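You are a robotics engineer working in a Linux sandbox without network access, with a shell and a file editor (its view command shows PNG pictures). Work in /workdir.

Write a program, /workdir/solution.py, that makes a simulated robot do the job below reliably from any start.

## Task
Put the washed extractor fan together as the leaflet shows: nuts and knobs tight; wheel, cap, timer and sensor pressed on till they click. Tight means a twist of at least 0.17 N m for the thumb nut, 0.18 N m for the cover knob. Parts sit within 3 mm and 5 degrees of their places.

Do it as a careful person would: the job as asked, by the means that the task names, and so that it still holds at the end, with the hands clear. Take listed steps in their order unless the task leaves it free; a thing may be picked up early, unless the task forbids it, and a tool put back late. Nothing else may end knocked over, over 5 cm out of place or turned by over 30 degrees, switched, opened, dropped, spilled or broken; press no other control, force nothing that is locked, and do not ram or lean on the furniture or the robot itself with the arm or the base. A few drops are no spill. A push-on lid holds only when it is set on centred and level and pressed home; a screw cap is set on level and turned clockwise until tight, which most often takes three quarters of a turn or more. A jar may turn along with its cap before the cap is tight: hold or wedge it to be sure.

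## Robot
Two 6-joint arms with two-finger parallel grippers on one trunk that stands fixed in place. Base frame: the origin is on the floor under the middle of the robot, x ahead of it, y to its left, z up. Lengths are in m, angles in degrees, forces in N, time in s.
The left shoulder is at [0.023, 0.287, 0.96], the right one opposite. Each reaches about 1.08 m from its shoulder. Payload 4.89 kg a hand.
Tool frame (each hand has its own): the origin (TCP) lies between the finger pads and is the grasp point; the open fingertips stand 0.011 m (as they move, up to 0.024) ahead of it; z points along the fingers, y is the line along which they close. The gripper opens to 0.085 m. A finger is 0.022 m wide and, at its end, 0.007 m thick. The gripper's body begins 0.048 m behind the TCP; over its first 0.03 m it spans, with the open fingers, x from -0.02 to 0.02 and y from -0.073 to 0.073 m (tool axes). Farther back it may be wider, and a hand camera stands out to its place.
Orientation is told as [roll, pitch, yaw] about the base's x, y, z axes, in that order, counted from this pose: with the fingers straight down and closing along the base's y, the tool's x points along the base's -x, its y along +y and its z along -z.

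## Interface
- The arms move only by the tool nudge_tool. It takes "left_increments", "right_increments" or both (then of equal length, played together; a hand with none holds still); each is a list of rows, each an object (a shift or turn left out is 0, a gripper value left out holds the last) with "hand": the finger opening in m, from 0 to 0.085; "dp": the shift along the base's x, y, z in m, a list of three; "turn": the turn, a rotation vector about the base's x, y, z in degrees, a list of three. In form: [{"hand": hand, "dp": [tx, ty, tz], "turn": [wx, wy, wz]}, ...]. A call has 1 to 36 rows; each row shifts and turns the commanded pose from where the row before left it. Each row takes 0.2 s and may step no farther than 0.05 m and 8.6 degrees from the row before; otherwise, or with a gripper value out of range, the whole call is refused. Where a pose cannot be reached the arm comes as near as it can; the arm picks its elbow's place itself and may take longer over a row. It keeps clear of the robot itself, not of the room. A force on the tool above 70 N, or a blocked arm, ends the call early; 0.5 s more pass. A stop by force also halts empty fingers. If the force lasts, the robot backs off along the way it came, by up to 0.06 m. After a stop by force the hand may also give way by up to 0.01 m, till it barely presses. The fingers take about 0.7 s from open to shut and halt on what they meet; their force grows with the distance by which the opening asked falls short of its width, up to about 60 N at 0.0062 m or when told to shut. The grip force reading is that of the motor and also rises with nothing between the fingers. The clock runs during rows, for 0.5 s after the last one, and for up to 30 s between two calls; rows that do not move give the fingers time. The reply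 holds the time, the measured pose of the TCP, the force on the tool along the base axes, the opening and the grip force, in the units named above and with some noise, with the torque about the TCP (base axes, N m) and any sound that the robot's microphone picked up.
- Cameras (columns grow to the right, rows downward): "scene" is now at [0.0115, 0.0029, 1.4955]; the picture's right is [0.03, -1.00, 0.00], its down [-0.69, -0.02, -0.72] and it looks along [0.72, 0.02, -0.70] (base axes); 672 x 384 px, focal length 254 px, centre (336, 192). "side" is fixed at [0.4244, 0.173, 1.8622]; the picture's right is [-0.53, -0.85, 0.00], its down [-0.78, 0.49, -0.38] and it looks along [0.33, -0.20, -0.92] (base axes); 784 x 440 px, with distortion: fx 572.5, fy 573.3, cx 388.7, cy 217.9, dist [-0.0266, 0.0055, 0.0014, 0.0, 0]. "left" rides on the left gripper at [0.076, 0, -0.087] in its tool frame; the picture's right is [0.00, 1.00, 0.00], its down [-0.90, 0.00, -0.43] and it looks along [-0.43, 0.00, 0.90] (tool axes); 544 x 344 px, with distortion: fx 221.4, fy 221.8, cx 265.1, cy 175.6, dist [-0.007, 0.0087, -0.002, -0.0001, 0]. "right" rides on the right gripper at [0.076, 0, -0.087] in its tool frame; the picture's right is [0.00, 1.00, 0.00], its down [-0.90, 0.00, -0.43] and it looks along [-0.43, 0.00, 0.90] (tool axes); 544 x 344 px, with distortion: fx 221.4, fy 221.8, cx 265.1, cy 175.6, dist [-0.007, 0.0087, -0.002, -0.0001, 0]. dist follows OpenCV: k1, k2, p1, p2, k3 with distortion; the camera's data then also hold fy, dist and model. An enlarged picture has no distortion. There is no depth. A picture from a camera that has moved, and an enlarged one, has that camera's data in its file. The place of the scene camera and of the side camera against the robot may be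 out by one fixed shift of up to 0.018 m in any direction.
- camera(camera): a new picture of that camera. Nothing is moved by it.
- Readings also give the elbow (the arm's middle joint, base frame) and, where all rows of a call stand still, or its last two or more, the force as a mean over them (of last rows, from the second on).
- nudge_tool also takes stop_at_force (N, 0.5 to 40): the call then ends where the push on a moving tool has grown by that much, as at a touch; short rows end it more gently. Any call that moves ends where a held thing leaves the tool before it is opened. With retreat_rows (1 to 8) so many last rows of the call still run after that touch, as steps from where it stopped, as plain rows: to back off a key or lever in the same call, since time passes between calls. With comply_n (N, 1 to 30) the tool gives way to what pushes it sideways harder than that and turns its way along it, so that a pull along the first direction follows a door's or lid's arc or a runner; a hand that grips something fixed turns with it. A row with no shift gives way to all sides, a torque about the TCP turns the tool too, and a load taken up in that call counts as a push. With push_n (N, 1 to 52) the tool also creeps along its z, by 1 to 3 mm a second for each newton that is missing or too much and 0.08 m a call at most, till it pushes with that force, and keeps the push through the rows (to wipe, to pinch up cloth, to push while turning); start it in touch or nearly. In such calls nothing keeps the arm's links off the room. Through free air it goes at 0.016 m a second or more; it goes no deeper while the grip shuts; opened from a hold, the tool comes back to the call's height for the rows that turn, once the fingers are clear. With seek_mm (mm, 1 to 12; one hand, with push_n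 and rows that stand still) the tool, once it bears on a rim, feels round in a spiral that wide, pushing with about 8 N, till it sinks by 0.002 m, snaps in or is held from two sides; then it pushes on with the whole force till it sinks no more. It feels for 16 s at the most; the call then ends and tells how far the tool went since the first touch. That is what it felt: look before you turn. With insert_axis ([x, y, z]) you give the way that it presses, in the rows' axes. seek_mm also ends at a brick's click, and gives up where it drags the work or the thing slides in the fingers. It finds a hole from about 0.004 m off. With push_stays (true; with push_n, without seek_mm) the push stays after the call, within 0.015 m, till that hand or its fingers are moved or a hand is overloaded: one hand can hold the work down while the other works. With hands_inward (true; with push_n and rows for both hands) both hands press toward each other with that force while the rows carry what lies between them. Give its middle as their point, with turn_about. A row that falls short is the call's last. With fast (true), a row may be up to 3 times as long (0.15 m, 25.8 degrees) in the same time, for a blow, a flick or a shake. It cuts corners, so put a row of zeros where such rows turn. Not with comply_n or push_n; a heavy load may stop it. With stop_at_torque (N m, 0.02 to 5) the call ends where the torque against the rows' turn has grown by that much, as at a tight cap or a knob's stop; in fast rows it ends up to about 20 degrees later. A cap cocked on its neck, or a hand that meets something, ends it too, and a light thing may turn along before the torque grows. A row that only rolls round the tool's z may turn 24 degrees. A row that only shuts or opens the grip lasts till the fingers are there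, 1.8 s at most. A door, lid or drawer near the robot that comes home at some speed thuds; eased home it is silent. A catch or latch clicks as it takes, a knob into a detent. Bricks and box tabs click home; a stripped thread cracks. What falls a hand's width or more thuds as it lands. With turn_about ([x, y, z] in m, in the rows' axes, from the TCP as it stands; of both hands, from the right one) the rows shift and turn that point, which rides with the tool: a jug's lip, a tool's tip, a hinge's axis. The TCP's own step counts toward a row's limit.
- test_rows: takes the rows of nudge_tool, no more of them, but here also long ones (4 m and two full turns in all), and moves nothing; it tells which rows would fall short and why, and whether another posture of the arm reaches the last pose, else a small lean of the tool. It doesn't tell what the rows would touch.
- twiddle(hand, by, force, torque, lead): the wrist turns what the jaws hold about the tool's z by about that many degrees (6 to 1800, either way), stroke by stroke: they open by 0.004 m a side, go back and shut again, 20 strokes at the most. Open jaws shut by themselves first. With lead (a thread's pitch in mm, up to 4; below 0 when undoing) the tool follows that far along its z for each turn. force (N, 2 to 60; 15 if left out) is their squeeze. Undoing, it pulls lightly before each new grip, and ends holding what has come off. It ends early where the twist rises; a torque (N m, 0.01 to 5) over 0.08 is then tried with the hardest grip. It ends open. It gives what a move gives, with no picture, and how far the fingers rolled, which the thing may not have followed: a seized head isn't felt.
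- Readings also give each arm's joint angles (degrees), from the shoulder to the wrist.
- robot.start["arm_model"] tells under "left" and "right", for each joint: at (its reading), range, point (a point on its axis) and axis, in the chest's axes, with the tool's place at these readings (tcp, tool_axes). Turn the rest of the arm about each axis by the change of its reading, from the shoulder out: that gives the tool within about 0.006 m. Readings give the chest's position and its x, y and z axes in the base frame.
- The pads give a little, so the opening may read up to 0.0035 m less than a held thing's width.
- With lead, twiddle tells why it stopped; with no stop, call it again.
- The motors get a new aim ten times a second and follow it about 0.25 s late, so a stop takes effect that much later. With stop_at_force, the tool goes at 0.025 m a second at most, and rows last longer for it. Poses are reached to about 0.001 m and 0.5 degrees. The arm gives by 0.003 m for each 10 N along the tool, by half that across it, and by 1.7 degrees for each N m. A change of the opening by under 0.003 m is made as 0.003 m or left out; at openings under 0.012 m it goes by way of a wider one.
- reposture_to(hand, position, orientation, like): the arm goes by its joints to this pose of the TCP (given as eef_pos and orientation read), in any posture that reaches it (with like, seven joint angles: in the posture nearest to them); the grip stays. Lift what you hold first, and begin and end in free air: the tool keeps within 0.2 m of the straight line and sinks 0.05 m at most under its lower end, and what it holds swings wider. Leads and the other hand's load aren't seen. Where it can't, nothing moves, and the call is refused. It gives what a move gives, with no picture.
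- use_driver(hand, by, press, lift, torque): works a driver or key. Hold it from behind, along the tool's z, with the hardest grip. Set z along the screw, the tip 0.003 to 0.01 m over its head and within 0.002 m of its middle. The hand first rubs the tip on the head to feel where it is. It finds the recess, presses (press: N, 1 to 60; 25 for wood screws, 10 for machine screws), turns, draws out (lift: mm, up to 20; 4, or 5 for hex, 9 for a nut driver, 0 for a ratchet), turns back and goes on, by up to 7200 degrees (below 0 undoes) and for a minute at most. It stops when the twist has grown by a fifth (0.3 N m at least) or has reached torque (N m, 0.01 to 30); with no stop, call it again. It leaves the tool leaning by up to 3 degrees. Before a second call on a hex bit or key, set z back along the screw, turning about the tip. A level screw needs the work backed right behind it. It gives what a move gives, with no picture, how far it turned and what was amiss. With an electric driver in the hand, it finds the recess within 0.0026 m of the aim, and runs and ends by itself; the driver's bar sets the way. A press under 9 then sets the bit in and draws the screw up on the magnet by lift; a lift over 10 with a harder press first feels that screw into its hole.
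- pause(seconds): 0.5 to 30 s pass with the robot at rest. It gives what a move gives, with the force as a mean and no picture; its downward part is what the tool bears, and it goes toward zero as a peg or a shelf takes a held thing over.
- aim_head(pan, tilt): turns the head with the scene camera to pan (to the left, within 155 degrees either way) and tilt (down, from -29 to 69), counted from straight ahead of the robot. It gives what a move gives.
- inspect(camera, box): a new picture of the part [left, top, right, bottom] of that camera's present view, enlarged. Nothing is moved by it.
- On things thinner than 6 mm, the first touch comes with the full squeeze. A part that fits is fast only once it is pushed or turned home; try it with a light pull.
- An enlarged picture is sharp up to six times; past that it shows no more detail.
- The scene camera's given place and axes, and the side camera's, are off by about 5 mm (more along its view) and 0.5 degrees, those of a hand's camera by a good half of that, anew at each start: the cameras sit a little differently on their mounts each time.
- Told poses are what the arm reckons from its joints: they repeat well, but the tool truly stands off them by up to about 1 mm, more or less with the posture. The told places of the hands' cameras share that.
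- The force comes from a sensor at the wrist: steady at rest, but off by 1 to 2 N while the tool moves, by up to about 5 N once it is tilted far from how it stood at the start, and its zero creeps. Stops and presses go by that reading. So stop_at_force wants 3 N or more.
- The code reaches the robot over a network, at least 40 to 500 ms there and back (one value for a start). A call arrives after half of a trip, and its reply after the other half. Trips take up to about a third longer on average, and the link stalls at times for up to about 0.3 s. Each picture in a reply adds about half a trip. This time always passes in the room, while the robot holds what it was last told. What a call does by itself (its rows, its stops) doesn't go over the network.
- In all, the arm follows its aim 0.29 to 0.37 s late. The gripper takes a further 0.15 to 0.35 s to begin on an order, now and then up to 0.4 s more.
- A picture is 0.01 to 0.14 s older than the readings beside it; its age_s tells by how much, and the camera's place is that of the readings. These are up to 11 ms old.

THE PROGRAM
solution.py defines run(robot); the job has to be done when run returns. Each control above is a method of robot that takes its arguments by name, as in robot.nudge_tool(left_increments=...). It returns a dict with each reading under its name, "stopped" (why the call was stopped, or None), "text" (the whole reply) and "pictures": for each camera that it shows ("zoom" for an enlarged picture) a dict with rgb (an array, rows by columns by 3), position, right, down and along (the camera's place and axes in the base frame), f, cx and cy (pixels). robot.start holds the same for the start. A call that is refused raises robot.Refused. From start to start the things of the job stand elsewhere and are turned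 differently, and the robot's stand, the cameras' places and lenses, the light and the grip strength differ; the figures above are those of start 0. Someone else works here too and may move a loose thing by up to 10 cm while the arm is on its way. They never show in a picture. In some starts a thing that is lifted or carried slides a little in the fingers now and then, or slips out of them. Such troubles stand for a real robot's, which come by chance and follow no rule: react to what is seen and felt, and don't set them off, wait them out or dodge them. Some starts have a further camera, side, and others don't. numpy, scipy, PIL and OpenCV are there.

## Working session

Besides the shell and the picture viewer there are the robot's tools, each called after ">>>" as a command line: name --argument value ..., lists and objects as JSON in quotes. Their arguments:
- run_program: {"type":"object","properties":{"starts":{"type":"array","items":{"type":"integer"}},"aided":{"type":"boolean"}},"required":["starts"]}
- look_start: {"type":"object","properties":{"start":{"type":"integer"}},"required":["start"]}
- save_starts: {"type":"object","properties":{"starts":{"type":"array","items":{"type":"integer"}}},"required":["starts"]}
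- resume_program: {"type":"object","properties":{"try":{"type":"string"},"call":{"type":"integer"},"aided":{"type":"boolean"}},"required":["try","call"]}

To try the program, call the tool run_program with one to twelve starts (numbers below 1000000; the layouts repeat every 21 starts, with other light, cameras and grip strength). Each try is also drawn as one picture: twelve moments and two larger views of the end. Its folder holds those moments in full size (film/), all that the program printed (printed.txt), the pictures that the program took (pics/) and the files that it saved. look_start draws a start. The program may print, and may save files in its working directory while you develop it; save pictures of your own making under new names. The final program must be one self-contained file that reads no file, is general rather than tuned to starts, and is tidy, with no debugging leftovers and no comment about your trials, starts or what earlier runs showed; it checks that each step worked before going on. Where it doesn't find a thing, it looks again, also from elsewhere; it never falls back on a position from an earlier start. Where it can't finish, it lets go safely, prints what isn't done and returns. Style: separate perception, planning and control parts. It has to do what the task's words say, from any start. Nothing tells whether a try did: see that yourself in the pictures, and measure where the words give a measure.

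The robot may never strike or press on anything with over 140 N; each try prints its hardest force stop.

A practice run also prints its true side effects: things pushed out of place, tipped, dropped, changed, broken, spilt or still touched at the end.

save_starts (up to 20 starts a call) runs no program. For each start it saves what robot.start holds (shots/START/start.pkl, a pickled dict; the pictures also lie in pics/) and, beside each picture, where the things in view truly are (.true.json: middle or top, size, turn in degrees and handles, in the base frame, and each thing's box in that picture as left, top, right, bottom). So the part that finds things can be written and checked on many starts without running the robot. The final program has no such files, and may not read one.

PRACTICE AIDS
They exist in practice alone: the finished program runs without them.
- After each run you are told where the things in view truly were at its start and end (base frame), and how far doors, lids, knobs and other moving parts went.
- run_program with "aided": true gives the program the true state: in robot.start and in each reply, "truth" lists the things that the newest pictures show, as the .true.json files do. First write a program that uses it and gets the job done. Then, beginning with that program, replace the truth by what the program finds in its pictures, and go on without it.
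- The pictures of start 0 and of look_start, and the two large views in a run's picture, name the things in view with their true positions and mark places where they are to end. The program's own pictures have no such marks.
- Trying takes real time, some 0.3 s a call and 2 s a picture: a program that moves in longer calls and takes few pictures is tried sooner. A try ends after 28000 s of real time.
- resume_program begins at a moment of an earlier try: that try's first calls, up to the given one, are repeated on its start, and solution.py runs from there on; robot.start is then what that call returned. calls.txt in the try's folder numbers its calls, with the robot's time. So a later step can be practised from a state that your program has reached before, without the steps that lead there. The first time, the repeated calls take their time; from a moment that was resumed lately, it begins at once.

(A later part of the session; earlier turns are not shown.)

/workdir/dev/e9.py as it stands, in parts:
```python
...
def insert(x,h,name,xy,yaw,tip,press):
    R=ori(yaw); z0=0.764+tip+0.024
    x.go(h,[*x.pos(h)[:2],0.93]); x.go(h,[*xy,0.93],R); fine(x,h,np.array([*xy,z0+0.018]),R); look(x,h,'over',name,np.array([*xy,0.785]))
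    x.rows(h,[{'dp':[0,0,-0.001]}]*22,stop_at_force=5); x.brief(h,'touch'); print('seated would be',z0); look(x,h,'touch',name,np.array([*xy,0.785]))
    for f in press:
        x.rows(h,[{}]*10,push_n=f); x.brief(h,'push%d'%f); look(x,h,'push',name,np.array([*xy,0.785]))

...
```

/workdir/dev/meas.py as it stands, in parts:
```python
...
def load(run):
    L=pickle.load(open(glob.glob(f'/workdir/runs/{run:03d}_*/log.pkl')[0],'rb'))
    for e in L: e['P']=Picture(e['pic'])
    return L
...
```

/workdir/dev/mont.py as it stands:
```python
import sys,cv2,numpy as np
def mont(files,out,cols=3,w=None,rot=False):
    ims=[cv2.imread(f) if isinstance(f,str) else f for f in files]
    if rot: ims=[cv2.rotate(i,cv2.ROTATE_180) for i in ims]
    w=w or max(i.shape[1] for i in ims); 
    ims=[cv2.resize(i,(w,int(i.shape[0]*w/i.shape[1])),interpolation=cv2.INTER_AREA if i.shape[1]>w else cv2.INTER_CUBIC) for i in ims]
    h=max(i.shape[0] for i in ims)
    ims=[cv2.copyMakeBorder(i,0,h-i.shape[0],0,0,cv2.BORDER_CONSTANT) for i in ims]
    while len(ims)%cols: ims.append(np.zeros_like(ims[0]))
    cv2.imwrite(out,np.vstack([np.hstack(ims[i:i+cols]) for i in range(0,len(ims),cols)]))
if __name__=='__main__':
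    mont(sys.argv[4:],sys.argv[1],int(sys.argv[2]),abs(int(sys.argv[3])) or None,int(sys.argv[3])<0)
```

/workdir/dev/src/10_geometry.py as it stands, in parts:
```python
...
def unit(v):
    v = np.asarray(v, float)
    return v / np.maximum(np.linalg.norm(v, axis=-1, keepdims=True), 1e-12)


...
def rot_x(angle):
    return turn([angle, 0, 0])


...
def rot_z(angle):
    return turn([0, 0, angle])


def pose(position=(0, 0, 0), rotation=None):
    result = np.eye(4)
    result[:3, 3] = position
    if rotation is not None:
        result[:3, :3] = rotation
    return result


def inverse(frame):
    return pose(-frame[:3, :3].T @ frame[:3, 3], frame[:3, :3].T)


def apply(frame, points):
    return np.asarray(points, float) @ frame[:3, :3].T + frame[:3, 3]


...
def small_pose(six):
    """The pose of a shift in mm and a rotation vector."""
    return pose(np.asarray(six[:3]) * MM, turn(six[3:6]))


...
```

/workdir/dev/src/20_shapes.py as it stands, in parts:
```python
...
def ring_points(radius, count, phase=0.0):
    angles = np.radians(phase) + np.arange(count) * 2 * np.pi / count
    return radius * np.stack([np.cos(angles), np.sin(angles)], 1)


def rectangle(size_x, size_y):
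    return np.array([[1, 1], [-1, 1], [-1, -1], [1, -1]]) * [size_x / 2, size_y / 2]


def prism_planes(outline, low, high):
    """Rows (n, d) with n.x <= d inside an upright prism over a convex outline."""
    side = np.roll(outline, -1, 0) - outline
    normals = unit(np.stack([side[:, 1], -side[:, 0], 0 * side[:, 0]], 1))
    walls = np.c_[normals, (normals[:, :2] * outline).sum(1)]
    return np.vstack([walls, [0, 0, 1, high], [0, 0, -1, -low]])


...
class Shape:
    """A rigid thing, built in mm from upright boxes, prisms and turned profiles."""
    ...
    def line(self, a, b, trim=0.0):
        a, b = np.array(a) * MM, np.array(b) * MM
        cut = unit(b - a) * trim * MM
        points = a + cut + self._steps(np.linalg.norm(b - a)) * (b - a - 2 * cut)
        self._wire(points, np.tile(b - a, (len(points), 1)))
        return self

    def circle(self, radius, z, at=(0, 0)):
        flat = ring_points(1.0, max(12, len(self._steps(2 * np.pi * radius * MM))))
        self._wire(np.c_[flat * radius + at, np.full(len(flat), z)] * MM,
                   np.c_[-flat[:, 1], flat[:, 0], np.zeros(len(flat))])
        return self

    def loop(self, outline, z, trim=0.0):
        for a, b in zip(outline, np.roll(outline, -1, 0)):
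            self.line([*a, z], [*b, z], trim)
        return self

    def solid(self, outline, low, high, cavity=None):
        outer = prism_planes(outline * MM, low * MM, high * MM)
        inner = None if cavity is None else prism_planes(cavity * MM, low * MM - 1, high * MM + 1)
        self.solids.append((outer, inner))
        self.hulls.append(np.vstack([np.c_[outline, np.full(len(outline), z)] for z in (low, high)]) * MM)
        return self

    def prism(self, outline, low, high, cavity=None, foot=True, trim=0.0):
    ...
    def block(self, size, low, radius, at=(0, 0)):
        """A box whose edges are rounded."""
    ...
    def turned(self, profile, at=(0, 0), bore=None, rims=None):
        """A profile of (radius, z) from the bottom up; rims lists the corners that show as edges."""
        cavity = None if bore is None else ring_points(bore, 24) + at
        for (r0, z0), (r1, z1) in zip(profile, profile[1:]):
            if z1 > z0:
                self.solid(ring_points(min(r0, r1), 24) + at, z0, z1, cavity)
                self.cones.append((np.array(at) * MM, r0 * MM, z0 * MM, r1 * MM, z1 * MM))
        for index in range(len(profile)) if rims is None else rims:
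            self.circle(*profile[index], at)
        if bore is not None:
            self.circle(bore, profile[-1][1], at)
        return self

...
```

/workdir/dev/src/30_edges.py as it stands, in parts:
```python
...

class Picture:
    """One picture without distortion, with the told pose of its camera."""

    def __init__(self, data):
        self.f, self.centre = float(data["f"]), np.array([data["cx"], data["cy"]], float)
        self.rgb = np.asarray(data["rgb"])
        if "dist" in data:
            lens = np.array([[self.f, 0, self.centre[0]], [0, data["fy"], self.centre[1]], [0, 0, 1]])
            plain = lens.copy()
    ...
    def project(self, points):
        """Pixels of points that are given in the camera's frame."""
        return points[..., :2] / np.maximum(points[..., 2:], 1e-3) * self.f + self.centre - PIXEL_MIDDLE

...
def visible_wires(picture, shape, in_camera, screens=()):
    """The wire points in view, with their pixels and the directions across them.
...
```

>>> run_program --starts '[3]' --aided true

```text
start 3: the program ran to its end; ended at 75 s after 43 calls; force stops 0; side effects: none; picture: runs/015_start3/film.png
truly, at the start (base frame, m): fan motor middle [0.939, -0.2, 0.784], turned 68.0 degrees; filter cassette middle [0.745, -0.253, 0.765], turned -126.0 degrees; fan cover middle [0.779, 0.287, 0.798], turned 134.0 degrees; thumb nut middle [0.93, -0.395, 0.746], turned -75.0 degrees; thumb nut middle [0.629, -0.279, 0.746], turned -5.0 degrees; blower wheel middle [0.931, -0.052, 0.756], turned 155.0 degrees; shaft cap middle [0.652, -0.497, 0.746], turned 90.0 degrees; timer module middle [0.74, -0.326, 0.753], turned 161.0 degrees; humidity sensor middle [0.658, -0.084, 0.749], turned 0.0 degrees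; cover knob middle [0.624, -0.035, 0.75], turned 137.0 degrees; cover knob middle [0.603, 0.306, 0.75], turned -24.0 degrees
truly, at the end (base frame, m): fan motor middle [0.939, -0.2, 0.784], turned 68.0 degrees; filter cassette middle [0.745, -0.253, 0.765], turned -126.0 degrees; fan cover middle [0.779, 0.287, 0.798], turned 134.0 degrees; thumb nut middle [0.93, -0.395, 0.746], turned -75.0 degrees; thumb nut middle [0.629, -0.279, 0.746], turned -5.0 degrees; blower wheel middle [0.931, -0.052, 0.756], turned 155.0 degrees; shaft cap middle [0.652, -0.497, 0.746], turned 90.0 degrees; timer module middle [0.74, -0.326, 0.753], turned 161.0 degrees; humidity sensor middle [0.658, -0.084, 0.749], turned 0.0 degrees; cover knob middle [0.624, -0.035, 0.75], turned 137.0 degrees; cover knob middle [0.603, 0.306, 0.75], turned -24.0 degrees; leaflet middle [1.129, -0.128, 0.873], turned -92.0 degrees
.] [0.1, -0.3, 0.9]
small    [0.3 0.  0. ] err [-0.4  0.5  0.3] [0. 0. 0.] [0.0, -0.5, 0.9]
small    [0.3 0.  0. ] err [0.3 0.4 0.3] [0. 0. 0.] [-0.4, -1.2, 0.2]
small    [0.3 0.  0. ] err [0.  0.4 0.3] [0. 0. 0.] [-0.4, -1.1, 0.3]
small    [-0.3  0.   0. ] err [0.3 0.4 0.3] [0. 0. 0.] [-0.5, -1.0, 0.4]
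small    [-0.3  0.   0. ] err [-0.1  0.4  0. ] [0. 0. 0.] [-0.5, -0.3, 0.0]
small    [0.  0.3 0. ] err [-0.1  0.1 -0.1] [0. 0. 0.] [-0.5, -0.2, 0.1]
small    [0.  0.3 0. ] err [-0.1 -0.2 -0.1] [0. 0. 0.] [-0.5, -0.4, 0.1]
small    [ 0.  -0.3  0. ] err [-0.1  0.1 -0.1] [0. 0. 0.] [-0.3, -0.4, -0.1]
small    [ 0.  -0.3  0. ] err [-0.1  0.4 -0.1] [0. 0. 0.] [-0.3, -0.2, 0.1]
small    [ 0.  0. -1.] err [0.  0.4 0.1] [0. 0. 0.] [-0.5, -0.1, 0.3]
small    [ 0.  0. -1.] err [-0.1  0.3  0.3] [0. 0. 0.] [-0.4, -0.3, 0.3]
small    [ 0.  0. -1.] err [-0.1  0.3  0.3] [0. 0. 0.] [-0.5, -0.2, 0.8]
small    [ 0.  0. -3.] err [-0.1  0.5  0. ] [0. 0. 0.] [-0.2, -0.6, 0.1]
far      [-100. -100.    0.] err [0.  0.4 0. ] [0.1 0.2 0.1] [0.0, 0.0, 0.7]
up       [ 0.  0. 20.] err [ 0.   0.6 -0.1] [0.1 0.2 0.1] [-0.4, -0.1, -0.1]
down     [  0.   0. -20.] err [ 0.   0.5 -0.1] [0.1 0.2 0.1] [0.3, 0.0, 0.5]
up       [ 0.  0. 20.] err [-0.2  0.6  0. ] [0.1 0.2 0.1] [-0.4, -0.7, -0.5]
down     [  0.   0. -20.] err [ 0.  -0.3  0.4] [0.1 0.2 0.1] [0.0, -0.4, 0.4]
up       [ 0.  0. 20.] err [ 0.  -0.2  0.2] [0.1 0.2 0.1] [0.0, -0.2, 0.5]
down     [  0.   0. -20.] err [-0.1 -0.2  0.2] [0.1 0.2 0.1] [-0.7, -0.4, 0.4]
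small    [0.3 0.  0. ] err [-0.4 -0.2  0.3] [0.1 0.2 0.1] [-0.5, -0.4, 0.4]
small    [0.3 0.  0. ] err [ 0.3 -0.3  0.4] [0.1 0.2 0.1] [0.0, -0.3, 0.2]
small    [0.3 0.  0. ] err [ 0.  -0.3  0.4] [0.1 0.2 0.1] [0.1, -0.6, 0.0]
small    [-0.3  0.   0. ] err [ 0.3 -0.3  0.4] [0.1 0.2 0.1] [0.0, -0.5, 0.1]
small    [-0.3  0.   0. ] err [ 0.6 -0.2  0.4] [0.1 0.2 0.1] [0.0, -0.5, 0.1]
small    [0.  0.3 0. ] err [-0.1  0.6  0.5] [0.1 0.2 0.1] [0.4, -1.3, 0.0]
small    [0.  0.3 0. ] err [-0.1  0.3  0.4] [0.1 0.2 0.1] [0.2, -1.4, 0.1]
small    [ 0.  -0.3  0. ] err [-0.1  0.6  0.4] [0.1 0.2 0.1] [0.2, -1.4, 0.0]
small    [ 0.  -0.3  0. ] err [-0.1 -0.3  0.5] [0.1 0.2 0.1] [0.5, -0.7, -0.1]
small    [ 0.  0. -1.] err [-0.3 -0.2  0.6] [0.1 0.2 0.1] [0.2, -0.5, 0.0]
small    [ 0.  0. -1.] err [-0.4  0.   0.5] [0.1 0.2 0.1] [0.2, -0.5, -0.2]
small    [ 0.  0. -1.] err [-0.3 -0.1  0.4] [0.1 0.2 0.1] [0.2, -0.2, 0.5]
small    [ 0.  0. -3.] err [-0.3 -0.1  0.3] [0.1 0.2 0.1] [-0.4, -1.0, 0.2]
```

```bash
cd /workdir; head -22 runs/015_start3/printed.txt
```

```text
far      [173.5 199.2 -97.8] err [-0.5  0.4 -0.1] [0. 0. 0.] [0.0, -1.0, 0.1]
zero     [0. 0. 0.] err [-0.5  0.1 -0.1] [0. 0. 0.] [-0.1, -1.3, 0.4]
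zero     [0. 0. 0.] err [-0.5  0.1 -0.1] [0. 0. 0.] [-0.2, -1.1, 0.3]
zero     [0. 0. 0.] err [-0.5  0.1 -0.1] [0. 0. 0.] [0.1, -1.2, 0.4]
up       [ 0.  0. 20.] err [-0.1  0.2  0.2] [0. 0. 0.] [0.1, -0.6, 0.2]
down     [  0.   0. -20.] err [0.  0.4 0.1] [0. 0. 0.] [0.4, -0.6, 0.6]
up       [ 0.  0. 20.] err [-0.1  0.5  0.3] [0. 0. 0.] [0.1, -1.0, -0.4]
down     [  0.   0. -20.] err [0.  0.5 0.3] [0. 0. 0.] [-0.2, -0.2, 0.6]
up       [ 0.  0. 20.] err [0.  0.4 0. ] [0. 0. 0.] [0.6, -0.9, -0.2]
down     [  0.   0. -20.] err [-0.1  0.5  0.3] [0. 0. 0.] [0.1, -0.3, 0.9]
small    [0.3 0.  0. ] err [-0.4  0.5  0.3] [0. 0. 0.] [0.0, -0.5, 0.9]
small    [0.3 0.  0. ] err [0.3 0.4 0.3] [0. 0. 0.] [-0.4, -1.2, 0.2]
small    [0.3 0.  0. ] err [0.  0.4 0.3] [0. 0. 0.] [-0.4, -1.1, 0.3]
small    [-0.3  0.   0. ] err [0.3 0.4 0.3] [0. 0. 0.] [-0.5, -1.0, 0.4]
small    [-0.3  0.   0. ] err [-0.1  0.4  0. ] [0. 0. 0.] [-0.5, -0.3, 0.0]
small    [0.  0.3 0. ] err [-0.1  0.1 -0.1] [0. 0. 0.] [-0.5, -0.2, 0.1]
small    [0.  0.3 0. ] err [-0.1 -0.2 -0.1] [0. 0. 0.] [-0.5, -0.4, 0.1]
small    [ 0.  -0.3  0. ] err [-0.1  0.1 -0.1] [0. 0. 0.] [-0.3, -0.4, -0.1]
small    [ 0.  -0.3  0. ] err [-0.1  0.4 -0.1] [0. 0. 0.] [-0.3, -0.2, 0.1]
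small    [ 0.  0. -1.] err [0.  0.4 0.1] [0. 0. 0.] [-0.5, -0.1, 0.3]
small    [ 0.  0. -1.] err [-0.1  0.3  0.3] [0. 0. 0.] [-0.4, -0.3, 0.3]
small    [ 0.  0. -1.] err [-0.1  0.3  0.3] [0. 0. 0.] [-0.5, -0.2, 0.8]
```

```bash
cd /workdir/dev; cat > /tmp/t.py <<'E'
exec(open('/workdir/dev/meas.py').read())
sys.path.insert(0,'/workdir/dev'); from mont import mont
def ld(k): return pickle.load(open(f'/workdir/runs/014_start{k}/log.pkl','rb'))
out=[]
for k in (2,5,6,9):
    L=ld(k); out+=[L[i]['pic']['rgb'][:,:,::-1] for i in (1,2,5,6)]
mont(out,'/tmp/a.jpg',4,490)
out=[]
for k in (2,5,6,9):
    L=ld(k); Z={e['tag']:e for e in L if 'box' in e}; out+=[Z[n]['pic']['rgb'][:,60:-60,::-1] for n in sorted(Z)]
mont(out,'/tmp/b.jpg',9,218)
E
python3 /tmp/t.py
```

```text
(no output)
```

View /tmp/a.jpg

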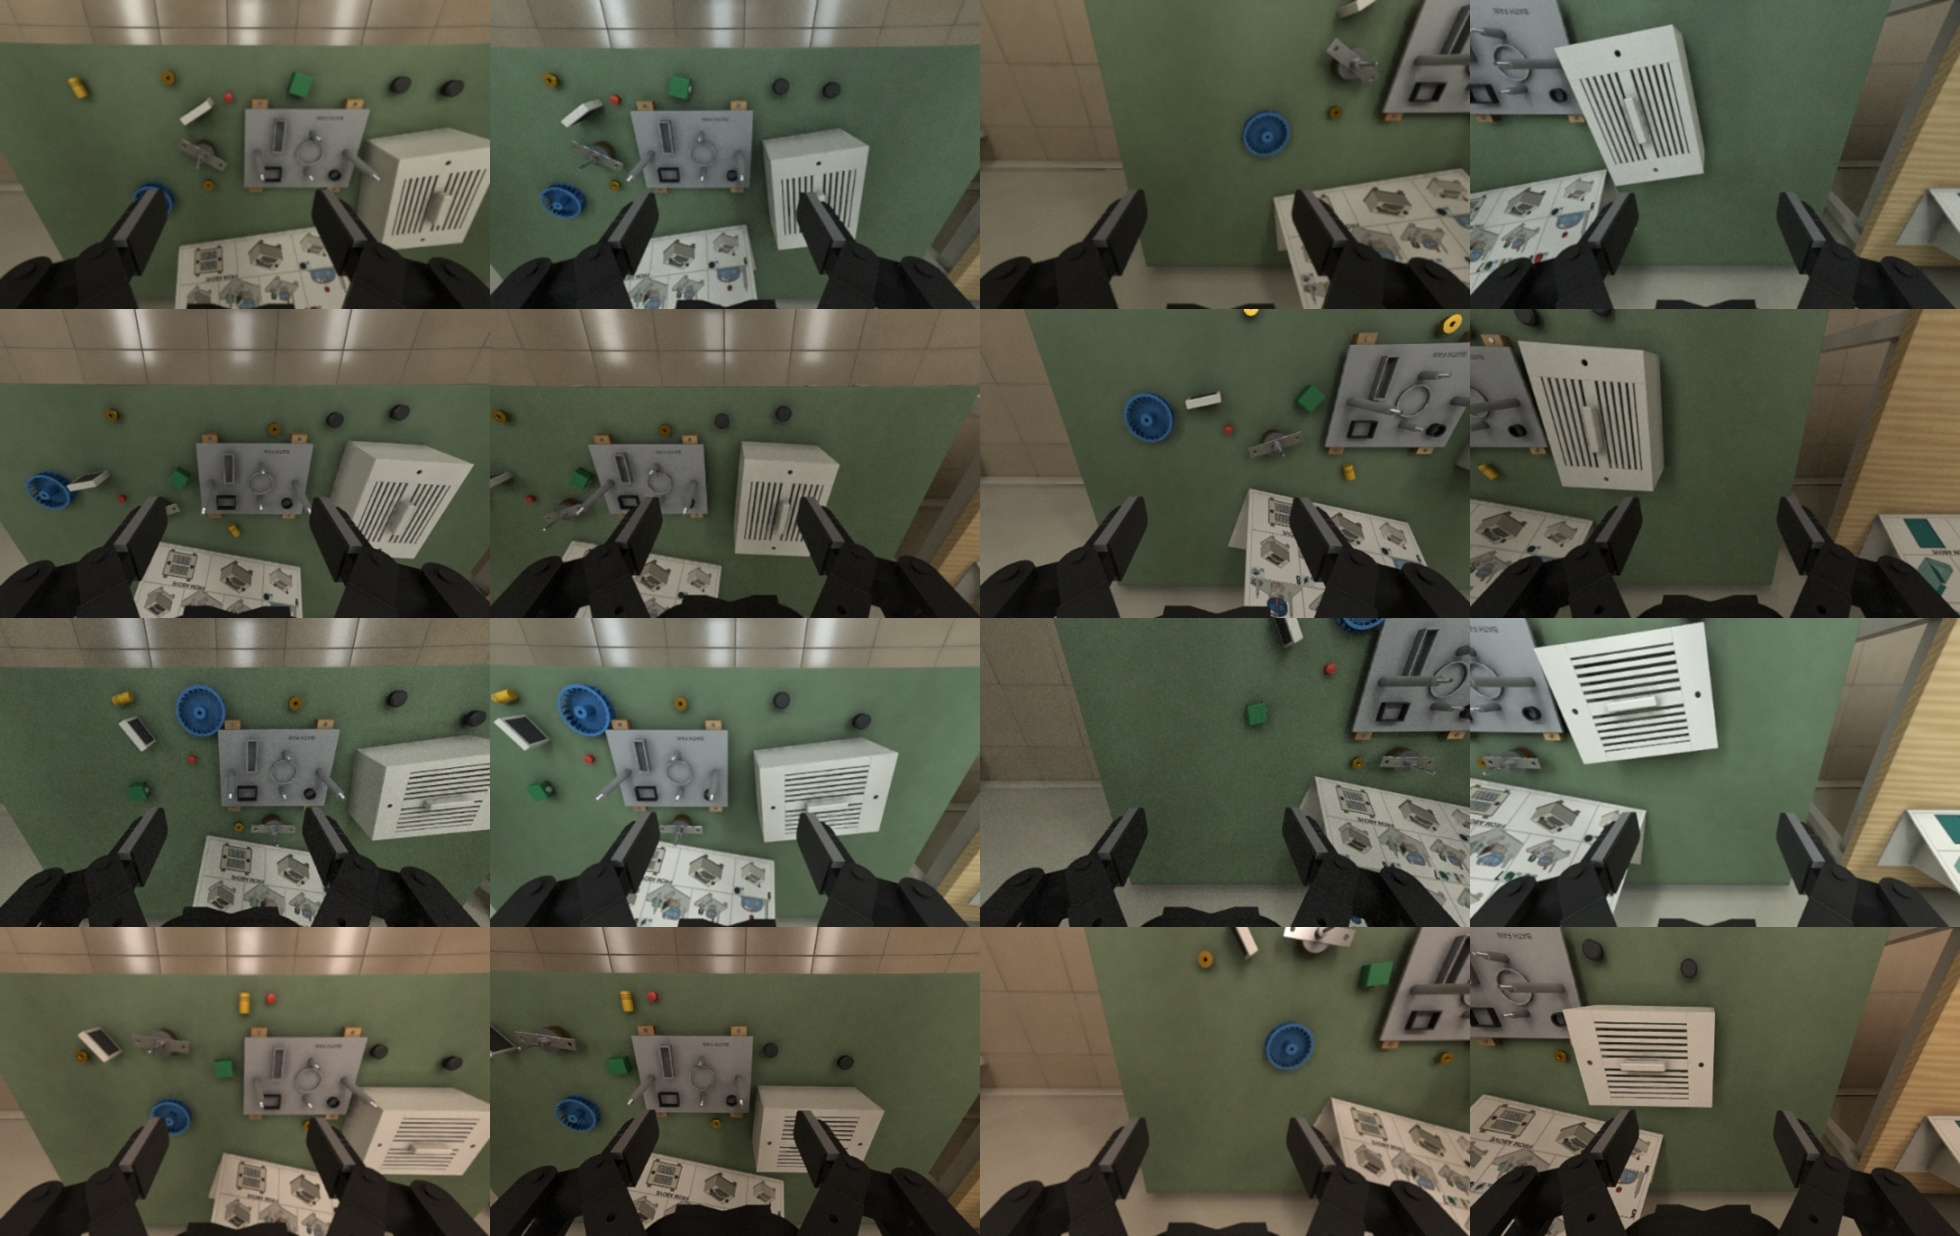

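View /tmp/b.jpg

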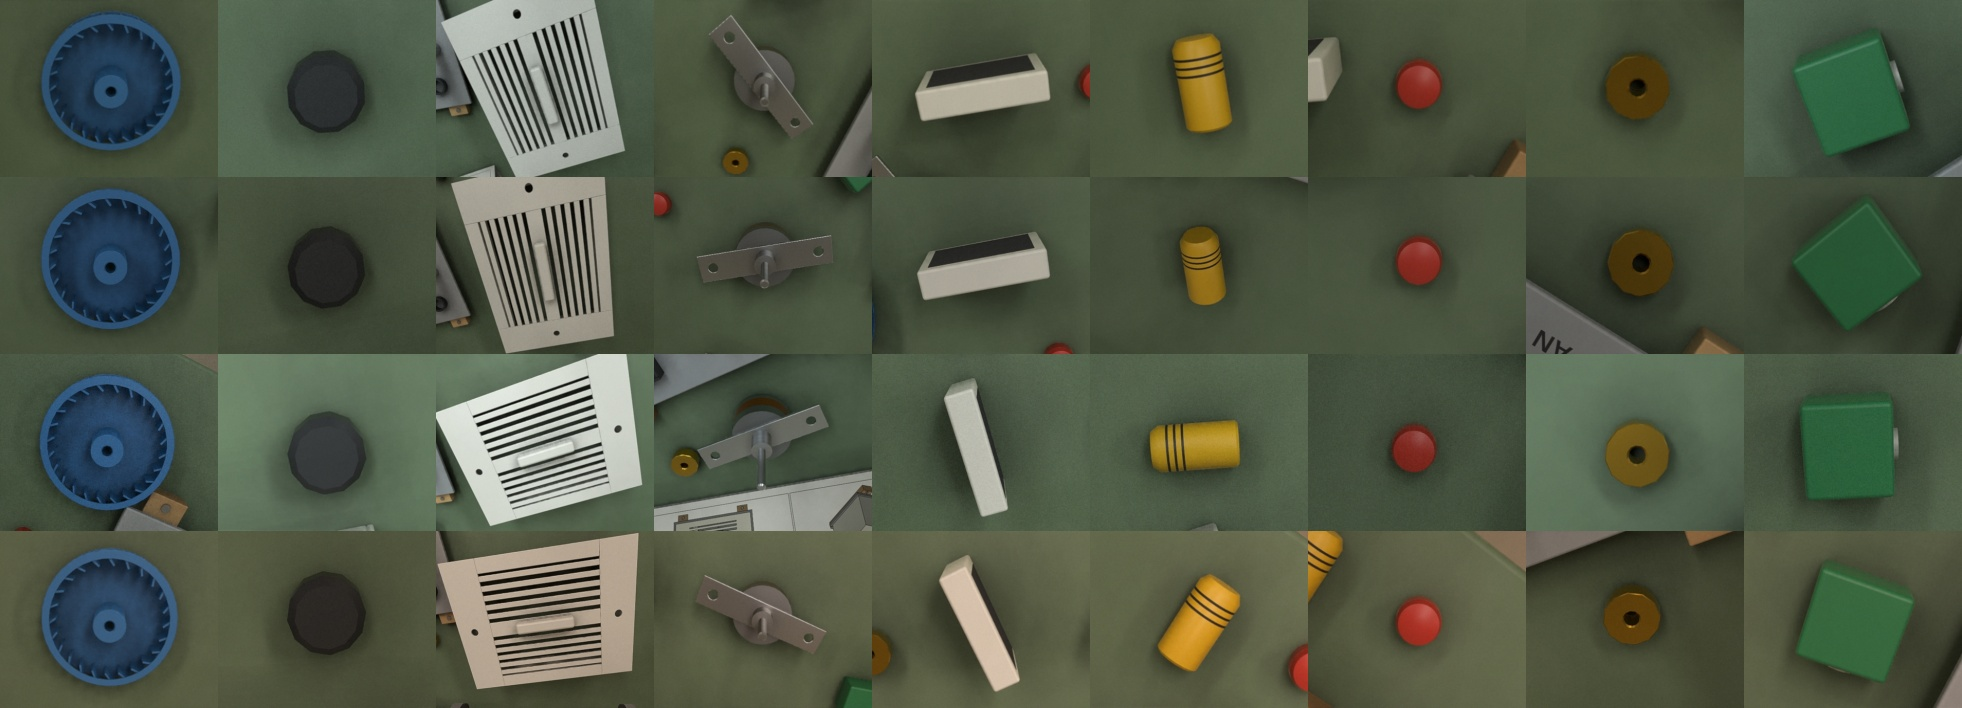

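```bash
cd /workdir/dev; cat > /tmp/t.py <<'E'
exec(open('/workdir/dev/meas.py').read())
import json
def cam(n):
    j=json.load(open(f'/workdir/runs/002_start0/pics/{n}.json')); im=cv2.imread(f'/workdir/runs/002_start0/pics/{n}.png'); return j,im.shape[1]/900
def ray(n,p):
    j,s=cam(n); u,v=np.array(p)*s
    return np.array(j['position']),unit(np.array(j['along'])+np.array(j['right'])*(u-j['cx'])/j['f']+np.array(j['down'])*(v-j['cy'])/j['f'])
def tri(*R):
    A=sum(np.eye(3)-np.outer(d,d) for o,d in R); b=sum((np.eye(3)-np.outer(d,d))@o for o,d in R); return np.linalg.solve(A,b)
def onz(r,z): return r[0]+r[1]*(z-r[0][2])/r[1][2]
BL=onz(ray('010_right',(554,160)),0.742);BR=onz(ray('010_right',(207,184)),0.742)
print(BL,BR,np.linalg.norm(BL-BR),(BL+BR)/2)
print('BL',tri(ray('001_zoom',(177,476)),ray('002_zoom',(341,501)),ray('010_right',(554,160))))
TL=tri(ray('001_zoom',(163,48)),ray('002_zoom',(158,178)),ray('010_right',(558,415)));print('TL',TL,TL-BL,np.linalg.norm(TL-BL))
print('rear',onz(ray('002_zoom',(219,342)),0.74))
for k in range(1,13):
    L=pickle.load(open(f'/workdir/runs/014_start{k}/log.pkl','rb'))
    print(k,{(tuple(t['centre']),t['yaw'],tuple(t['size'])) for e in L for t in e['truth'] if t['name']=='leaflet'})
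E
python3 /tmp/t.py; python3 - <<'E'
import pickle,sys,cv2
sys.path.insert(0,'/workdir/dev'); from mont import mont
mont([cv2.imread(f'/workdir/runs/014_start{k}/film.png')[610:990,0:640] for k in (8,12)],'/tmp/a.jpg',2,900)
E
```

```text
[0.987 0.079 0.742] [ 1.027 -0.339  0.742] 0.4202163378326674 [ 1.007 -0.13   0.742]
BL [0.996 0.079 0.75 ]
TL [1.153 0.093 1.008] [0.166 0.014 0.266] 0.3138467339447696
rear [1.193 0.1   0.74 ]
1 {((1.195, -0.055, 0.873), -86.0, (0.42, 0.193, 0.265))}
2 {((1.119, -0.021, 0.873), -79.0, (0.42, 0.193, 0.265))}
3 {((1.129, -0.128, 0.873), -92.0, (0.42, 0.193, 0.265))}
4 {((1.17, -0.004, 0.873), -85.0, (0.42, 0.193, 0.265))}
5 {((1.156, -0.129, 0.873), -104.0, (0.42, 0.193, 0.265))}
6 {((1.096, 0.022, 0.873), -103.0, (0.42, 0.193, 0.265))}
7 {((1.16, 0.009, 0.873), -92.0, (0.42, 0.193, 0.265))}
8 {((1.101, 0.086, 0.873), -97.0, (0.42, 0.193, 0.265))}
9 {((1.139, 0.056, 0.873), -106.0, (0.42, 0.193, 0.265))}
10 {((1.188, -0.013, 0.873), -91.0, (0.42, 0.193, 0.265))}
11 {((1.173, -0.056, 0.873), -89.0, (0.42, 0.193, 0.265))}
12 {((1.104, 0.048, 0.873), -83.0, (0.42, 0.193, 0.265))}
```

View /workdir/shots/12/pics/000_side.png

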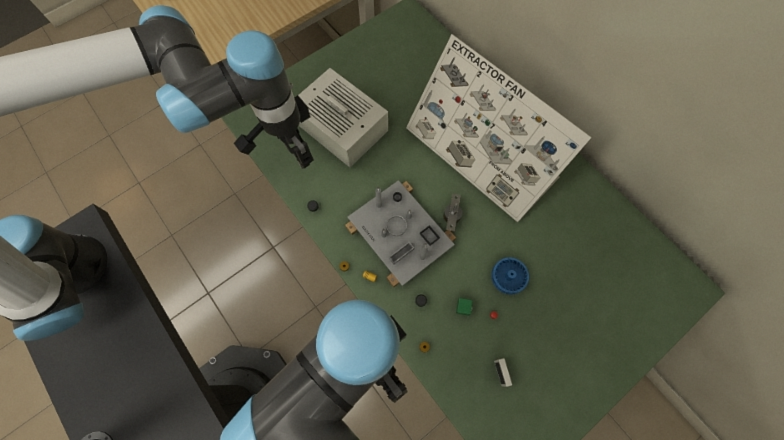

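```bash
cd /workdir/dev; cat > src/00_head.py <<'E'
"""Puts the extractor fan together as its leaflet shows.

The parts of the program, in their order:
  geometry and models  what the fan's parts and the gripper look like
  perception           finding and measuring them in the pictures of the hand cameras
  planning             reach, clearance, grasps and paths
  control              moving the arms, and the skills built on that
  the job              the leaflet's steps, each one checked
"""

import math
from collections import namedtuple
from dataclasses import dataclass, field
from functools import lru_cache

import cv2
import numpy as np
from scipy.spatial import ConvexHull
from scipy.spatial.transform import Rotation
E
python3 - <<'E'
import re
s=open('src/20_shapes.py').read()
s=s.replace('''def prism_planes(outline, low, high):
    """Rows (n, d) with n.x <= d inside an upright prism over a convex outline."""
    side = np.roll(outline, -1, 0) - outline
    normals = unit(np.stack([side[:, 1], -side[:, 0], 0 * side[:, 0]], 1))
    walls = np.c_[normals, (normals[:, :2] * outline).sum(1)]
    return np.vstack([walls, [0, 0, 1, high], [0, 0, -1, -low]])
''','''def extruded(outline, low, high):
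    return np.vstack([np.c_[outline, np.full(len(outline), z)] for z in (low, high)])


def hull_planes(corners):
    """Rows (n, d) with n.x <= d inside the convex hull of some points."""
    return np.unique(np.round(ConvexHull(corners).equations, 7), axis=0) * [1, 1, 1, -1]
''')
s=s.replace('''    def solid(self, outline, low, high, cavity=None):
        outer = prism_planes(outline * MM, low * MM, high * MM)
        inner = None if cavity is None else prism_planes(cavity * MM, low * MM - 1, high * MM + 1)
        self.solids.append((outer, inner))
        self.hulls.append(np.vstack([np.c_[outline, np.full(len(outline), z)] for z in (low, high)]) * MM)
        return self
''','''    def convex(self, corners, hollow=None):
        corners = np.array(corners, float) * MM
        self.solids.append((hull_planes(corners), None if hollow is None else hull_planes(hollow * MM)))
        self.hulls.append(corners)
        return self

    def solid(self, outline, low, high, cavity=None):
        hollow = None if cavity is None else extruded(cavity, low - 9, high + 9)
        return self.convex(extruded(outline, low, high), hollow)
''')
s=s.replace('''                self.solid(ring_points(min(r0, r1), 24) + at, z0, z1, cavity)
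''','''                corners = [np.c_[ring_points(r, 24) + at, np.full(24, z)] for r, z in ((r0, z0), (r1, z1))]
                self.convex(np.vstack(corners), None if bore is None else extruded(cavity, z0 - 9, z1 + 9))
''')
s=s.replace('''    def loop(self, outline, z, trim=0.0):
        for a, b in zip(outline, np.roll(outline, -1, 0)):
            self.line([*a, z], [*b, z], trim)
        return self
''','''    def polygon(self, corners, trim=0.0):
        for a, b in zip(corners, np.roll(corners, -1, 0)):
            self.line(a, b, trim)
        return self

    def loop(self, outline, z, trim=0.0):
        return self.polygon(np.c_[outline, np.full(len(outline), z)], trim)
''')
open('src/20_shapes.py','w').write(s)
s=open('src/30_edges.py').read()
s=s.replace('''class Picture:''','''PIXEL_MIDDLE = 0.5
FAINT_EDGE = 0.05


class Picture:''')
open('src/30_edges.py','w').write(s)
E
cat > src/22_models.py <<'E'


# ======================================================================================
# Models of the fan's parts (mm, from the middle of each one's underside) and of the gripper
# ======================================================================================

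PLATE_HEIGHT = 24
MOTOR_SEAT, SENSOR_SEAT, TIMER_SEAT, FILTER_SEAT = (0, 16), (52, 78), (50, -60), (-38, -52)
STUDS = ((42, 16), (-42, 16))
POSTS = ((0, 92), (0, -92))


def plate_shape():
    """The base plate on its battens, from the middle of its top face."""
    shape = Shape(3).prism(rectangle(176, 236), -4.5, 0, trim=2)
    for side in (90, -90):
        shape.prism(rectangle(209.5, 29.5) + (0, side), -PLATE_HEIGHT, -4.5, trim=1)
    for at in STUDS:
        shape.turned([(6.1, 0), (6.1, 30.5), (3, 30.5), (3, 46), (2, 47)], at, rims=[0, 1, 4])
    for at in POSTS:
        shape.turned([(7.8, 0), (6.6, 97), (3, 97), (3, 112), (2, 113)], at, rims=[0, 1, 4])
    shape.turned([(27.9, 0), (27.9, 6)], MOTOR_SEAT, bore=24.7, rims=[1])
    shape.turned([(12.3, 0), (12.3, 12.3)], SENSOR_SEAT)
    shape.prism(rectangle(33, 43) + TIMER_SEAT, 0, 13, trim=1)
    return shape.prism(rectangle(67.4, 21.4) + FILTER_SEAT, 0, 15, trim=1)


def motor_shape():
    shape = Shape().turned([(24, 0), (24, 30)]).circle(24, 9).circle(24, 20.5)
    shape.prism(rectangle(22, 106), 30, 32.5, foot=False).circle(3.7, 32.5, (0, 42)).circle(3.7, 32.5, (0, -42))
    return shape.turned([(8, 32.5), (8, 49), (3, 49), (3, 87), (2, 88)], rims=[0, 1, 4])


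def nut_shape():
    shape = Shape(1).turned([(7, 0), (7, 3.5)], rims=[0])
    return shape.prism(ring_points(12.45, 12), 3.5, 13).circle(3.4, 13)


def wheel_shape():
    shape = Shape(2).turned([(46, 0), (46, 3)], rims=[0]).turned([(46, 20), (46, 22.5)], bore=40.9, rims=[1])
    shape.solid(ring_points(44, 24), 3, 20, cavity=ring_points(35, 24))
    return shape.turned([(11, 3), (11, 32)], bore=3.1, rims=[1])


def cap_shape():
    return Shape(1).turned([(9, 0), (9, 7.5), (8, 11.2), (5, 12)], rims=[0, 2])


def sensor_shape():
    shape = Shape(1).turned([(7.7, 0), (9, 1), (9, 31.3), (6.7, 34)], rims=[0, 3])
    for stripe in (21.6, 24.6, 27.6):
        shape.circle(9, stripe - 0.37).circle(9, stripe + 0.37)
    return shape


def timer_shape():
    return Shape(1).block((36, 26, 34), 0, 2).turned([(6.1, 34), (6.1, 36)])


def filter_shape():
    shape = Shape().block((14, 60, 50), 0, 1.5)
    for x in (7, -7):
        shape.polygon([(x, 25, 5.5), (x, 25, 45.5), (x, -25, 45.5), (x, -25, 5.5)])
    return shape


def cover_shape():
    shape = Shape(3).prism(rectangle(224, 164), 0, 99.5, trim=2).block((66, 13, 21), 95.5, 2)
    return shape.circle(3.45, 99.5, (92, 0)).circle(3.45, 99.5, (-92, 0))


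def knob_shape():
    shape = Shape(1).turned([(9, 0), (9, 6)], rims=[0]).prism(ring_points(15, 12), 6, 17)
    return shape.prism(ring_points(12, 12), 17, 20, foot=False)


def leaflet_shape():
    """A card that leans back on a strut; it faces along -x."""
    face = [(-96, 210, 2), (-96, -210, 2), (70, -210, 265), (70, 210, 265)]
    return Shape(6).polygon(face, trim=5).convex(face + [(96, 210, 0), (96, -210, 0)])


FINGER_WIDTH = 22 * MM
WIDEST_GAP = 85 * MM
CAMERA_MOUNT = pose([0.076, 0, -0.087], rot_z(90) @ rot_x(-25.46))


def tip_reach(gap):
    """How far the fingertips stand ahead of the tool's origin."""
    return float(np.interp(gap, [0.025, 0.05, 0.07, WIDEST_GAP], [0.024, 0.021, 0.0165, 0.011]))


@lru_cache(None)
def gripper_shape(gap_mm):
    """Fingers, linkages and palm in the tool's frame."""
    half, tip = gap_mm / 2, tip_reach(gap_mm * MM) / MM
    knuckle = 64 + 9 * gap_mm / 85
    slabs = [(11, [(half, tip), (half + 7, tip), (half + 7, tip - 38), (half, tip - 38)]),
             (11, [(half + 7, tip - 4), (half + 13, tip - 7), (half + 13, tip - 42), (half + 7, tip - 42)]),
             (13.5, [(half + 7, tip - 28), (half + 29, tip - 41), (half + 31, tip - 50), (half, tip - 45)]),
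             (13.5, [(half + 18, tip - 46), (half + 31, tip - 46), (knuckle, -58), (knuckle, -78), (40, -78)]),
             (19.5, [(half, tip - 40), (half + 14, tip - 38), (half + 16, tip - 48), (24, -60), (4, -56)])]
    shape = Shape().solid(rectangle(39, 84), -80, -48)
    for width, outline in slabs:
        for side in (1, -1):
            shape.convex([(x, side * y, z) for y, z in outline for x in (width, -width)])
    return shape
E
cat > dv.py <<'E'
import pickle,glob,sys,time,os,json
sys.path.insert(0,'/workdir/dev')
from mont import mont
_src=''.join(open(f).read() for f in sorted(glob.glob('/workdir/dev/src/*.py')))
open('/tmp/all.py','w').write(_src)
exec(compile(_src,'/tmp/all.py','exec'))
np.set_printoptions(precision=3,suppress=True,linewidth=200)
def big(pic,scale): return cv2.resize(pic.rgb[:,:,::-1],None,fx=scale,fy=scale,interpolation=cv2.INTER_CUBIC)
def draw(im,pic,shape,T,screens=(),col=(0,255,255)):
    scale=im.shape[1]/pic.size[0]
    _,px,_,_=visible_wires(pic,shape,T,screens)
    for p in (px+0.5)*scale-0.5: cv2.circle(im,(int(p[0]*16),int(p[1]*16)),12,col,-1,cv2.LINE_AA,4)
    return im
def drawhulls(im,pic,shape,T,col=(0,255,255)):
    scale=im.shape[1]/pic.size[0]
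    for h in shape.hulls:
        px=np.clip((pic.project(apply(T,h))+.5)*scale-.5,-9e3,9e3)
        cv2.polylines(im,[cv2.convexHull(px.astype(np.int32))],True,col,1,cv2.LINE_AA)
    return im
E
cat > /tmp/t.py <<'E'
exec(open('/workdir/dev/dv.py').read())
L=pickle.load(open(glob.glob('/workdir/runs/005_*/log.pkl')[0],'rb'))
print([(i,e['tag'],e['hand'],e.get('box')) for i,e in enumerate(L)])
print(Rotation.from_euler('xyz',[-25.46,0,90],degrees=True).as_matrix()-CAMERA_MOUNT[:3,:3])
E
python3 /tmp/t.py; cat e4.py | head -30
```

```text
def run(robot):
    x=X(robot); h='right'
    x.go('left',[0.54,0.45,1.1])
    pick(x,h,[0.8513,-0.1902],0.035,18-0.4,0.016,up=0.96)
    T=PL+[0,0.016,0]
    x.go(h,[T[0],T[1],0.96],ori(89.9)); fine(x,h,T+[0,0,0.035+0.024+0.022],ori(89.9)); x.brief(h,'above'); x.zoom(h,T+[0,0,0.04],0.06,'above')
    x.rows(h,[{'dp':[0,0,-0.002]}]*14,stop_at_force=6); x.brief(h,'down'); x.zoom(h,T+[0,0,0.03],0.06,'down')
    x.rows(h,[{'hand':0.03},{},{}]); x.go(h,x.pos(h)+[0,0,0.09]); x.brief(h,'clear'); x.snap(h); 
    for xy,sx,yaw in (([0.7775,-0.1883],-0.042,57+15-60),([0.909,-0.283],0.042,-103+15+90)):
        pick(x,h,xy,0.004,yaw,0.025,up=0.92)
        S=T+[sx,0,0]
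        x.go(h,[S[0],S[1],0.92],ori(0)); fine(x,h,S+[0,0,0.047+0.028+0.004],ori(0)); x.brief(h,'above'); x.zoom(h,S+[0,0,0.05],0.03,'above')
        x.rows(h,[{'dp':[0,0,-0.001]}]*20,stop_at_force=4); x.brief(h,'down')
        x.rows(h,[{},{},{}],push_n=5); x.brief(h,'push')
        x.rows(h,[{'turn':[0,0,-8]}]*6+[{},{}],push_n=5,stop_at_torque=0.15); x.brief(h,'turn')
        x.rows(h,[{'hand':0.034},{},{}]);x.brief(h,'open'); x.zoom(h,S+[0,0,0.05],0.03,'open')
        x.go(h,None,ori(0))
        for k in range(6):
            r=x.up(robot.twiddle(hand=h,by=720,force=15,torque=0.25,lead=1.0)); x.brief(h,'twiddle'); print(x.st[h+'_joint angles'])
            x.zoom(h,S+[0,0,0.04],0.03,'tw')
            if r['stopped'] or 'twist' in r['text']: break
        x.go(h,x.pos(h)+[0,0,0.09]); x.brief(h,'clear')
    x.save()Traceback (most recent call last):
  File "/tmp/t.py", line 3, in <module>
    print([(i,e['tag'],e['hand'],e.get('box')) for i,e in enumerate(L)])
                       ~^^^^^^^^
KeyError: 'hand'
```

```bash
cd /workdir/dev; cat > /tmp/t.py <<'E'
exec(open('/workdir/dev/dv.py').read())
L=pickle.load(open(glob.glob('/workdir/runs/005_*/log.pkl')[0],'rb'))
print([(i,list(e.keys()),e['tag']) for i,e in enumerate(L)][:3],len(L))
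out=[]
def gam(im): return (255*(im/255.)**0.5).astype(np.uint8)
e=pickle.load(open('/workdir/runs/014_start6/log.pkl','rb'))[2]; P=Picture(e['pic'])
out.append(drawhulls(gam(big(P,2)),P,gripper_shape(85),inverse(CAMERA_MOUNT)))
L2=pickle.load(open('/workdir/runs/011_start0/log.pkl','rb'))
e=[e for e in L2 if e['tag']=='down'][0]; P=Picture(e['pic'])
out.append(drawhulls(gam(big(P,2)),P,gripper_shape(13),inverse(CAMERA_MOUNT@small_pose([1.78,-0.79,1.25,-0.05,-0.04,0.31]))))
cam=Shape().solid(rectangle(36,36)+(84,0),-116,-78).solid(ring_points(37.5,12),-142,-70)
for k,h in ((3,'left'),(2,'left')):
    s=pickle.load(open(f'/workdir/shots/{k}/start.pkl','rb')); P=Picture(s['pictures']['side'])
    T=inverse(P.told)@pose(s[h+'_eef_pos'],TOOL_DOWN)
    im=drawhulls(drawhulls(gam(big(P,7)),P,gripper_shape(85),T),P,cam,T); c=(P.project(apply(T,[0,0,-.06]))*7).astype(int)
    out.append(cv2.copyMakeBorder(im,600,600,600,600,0)[c[1]+600-344:c[1]+600+344,c[0]+600-544:c[0]+600+544])
mont(out,'/tmp/a.jpg',2,950)
E
python3 /tmp/t.py
```

```text
[(0, ['pic', 'pos', 'rot', 'tag', 'gap'], 'front'), (1, ['pic', 'pos', 'rot', 'tag', 'gap'], 'front'), (2, ['pic', 'pos', 'rot', 'tag', 'gap'], 'front')] 12
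```

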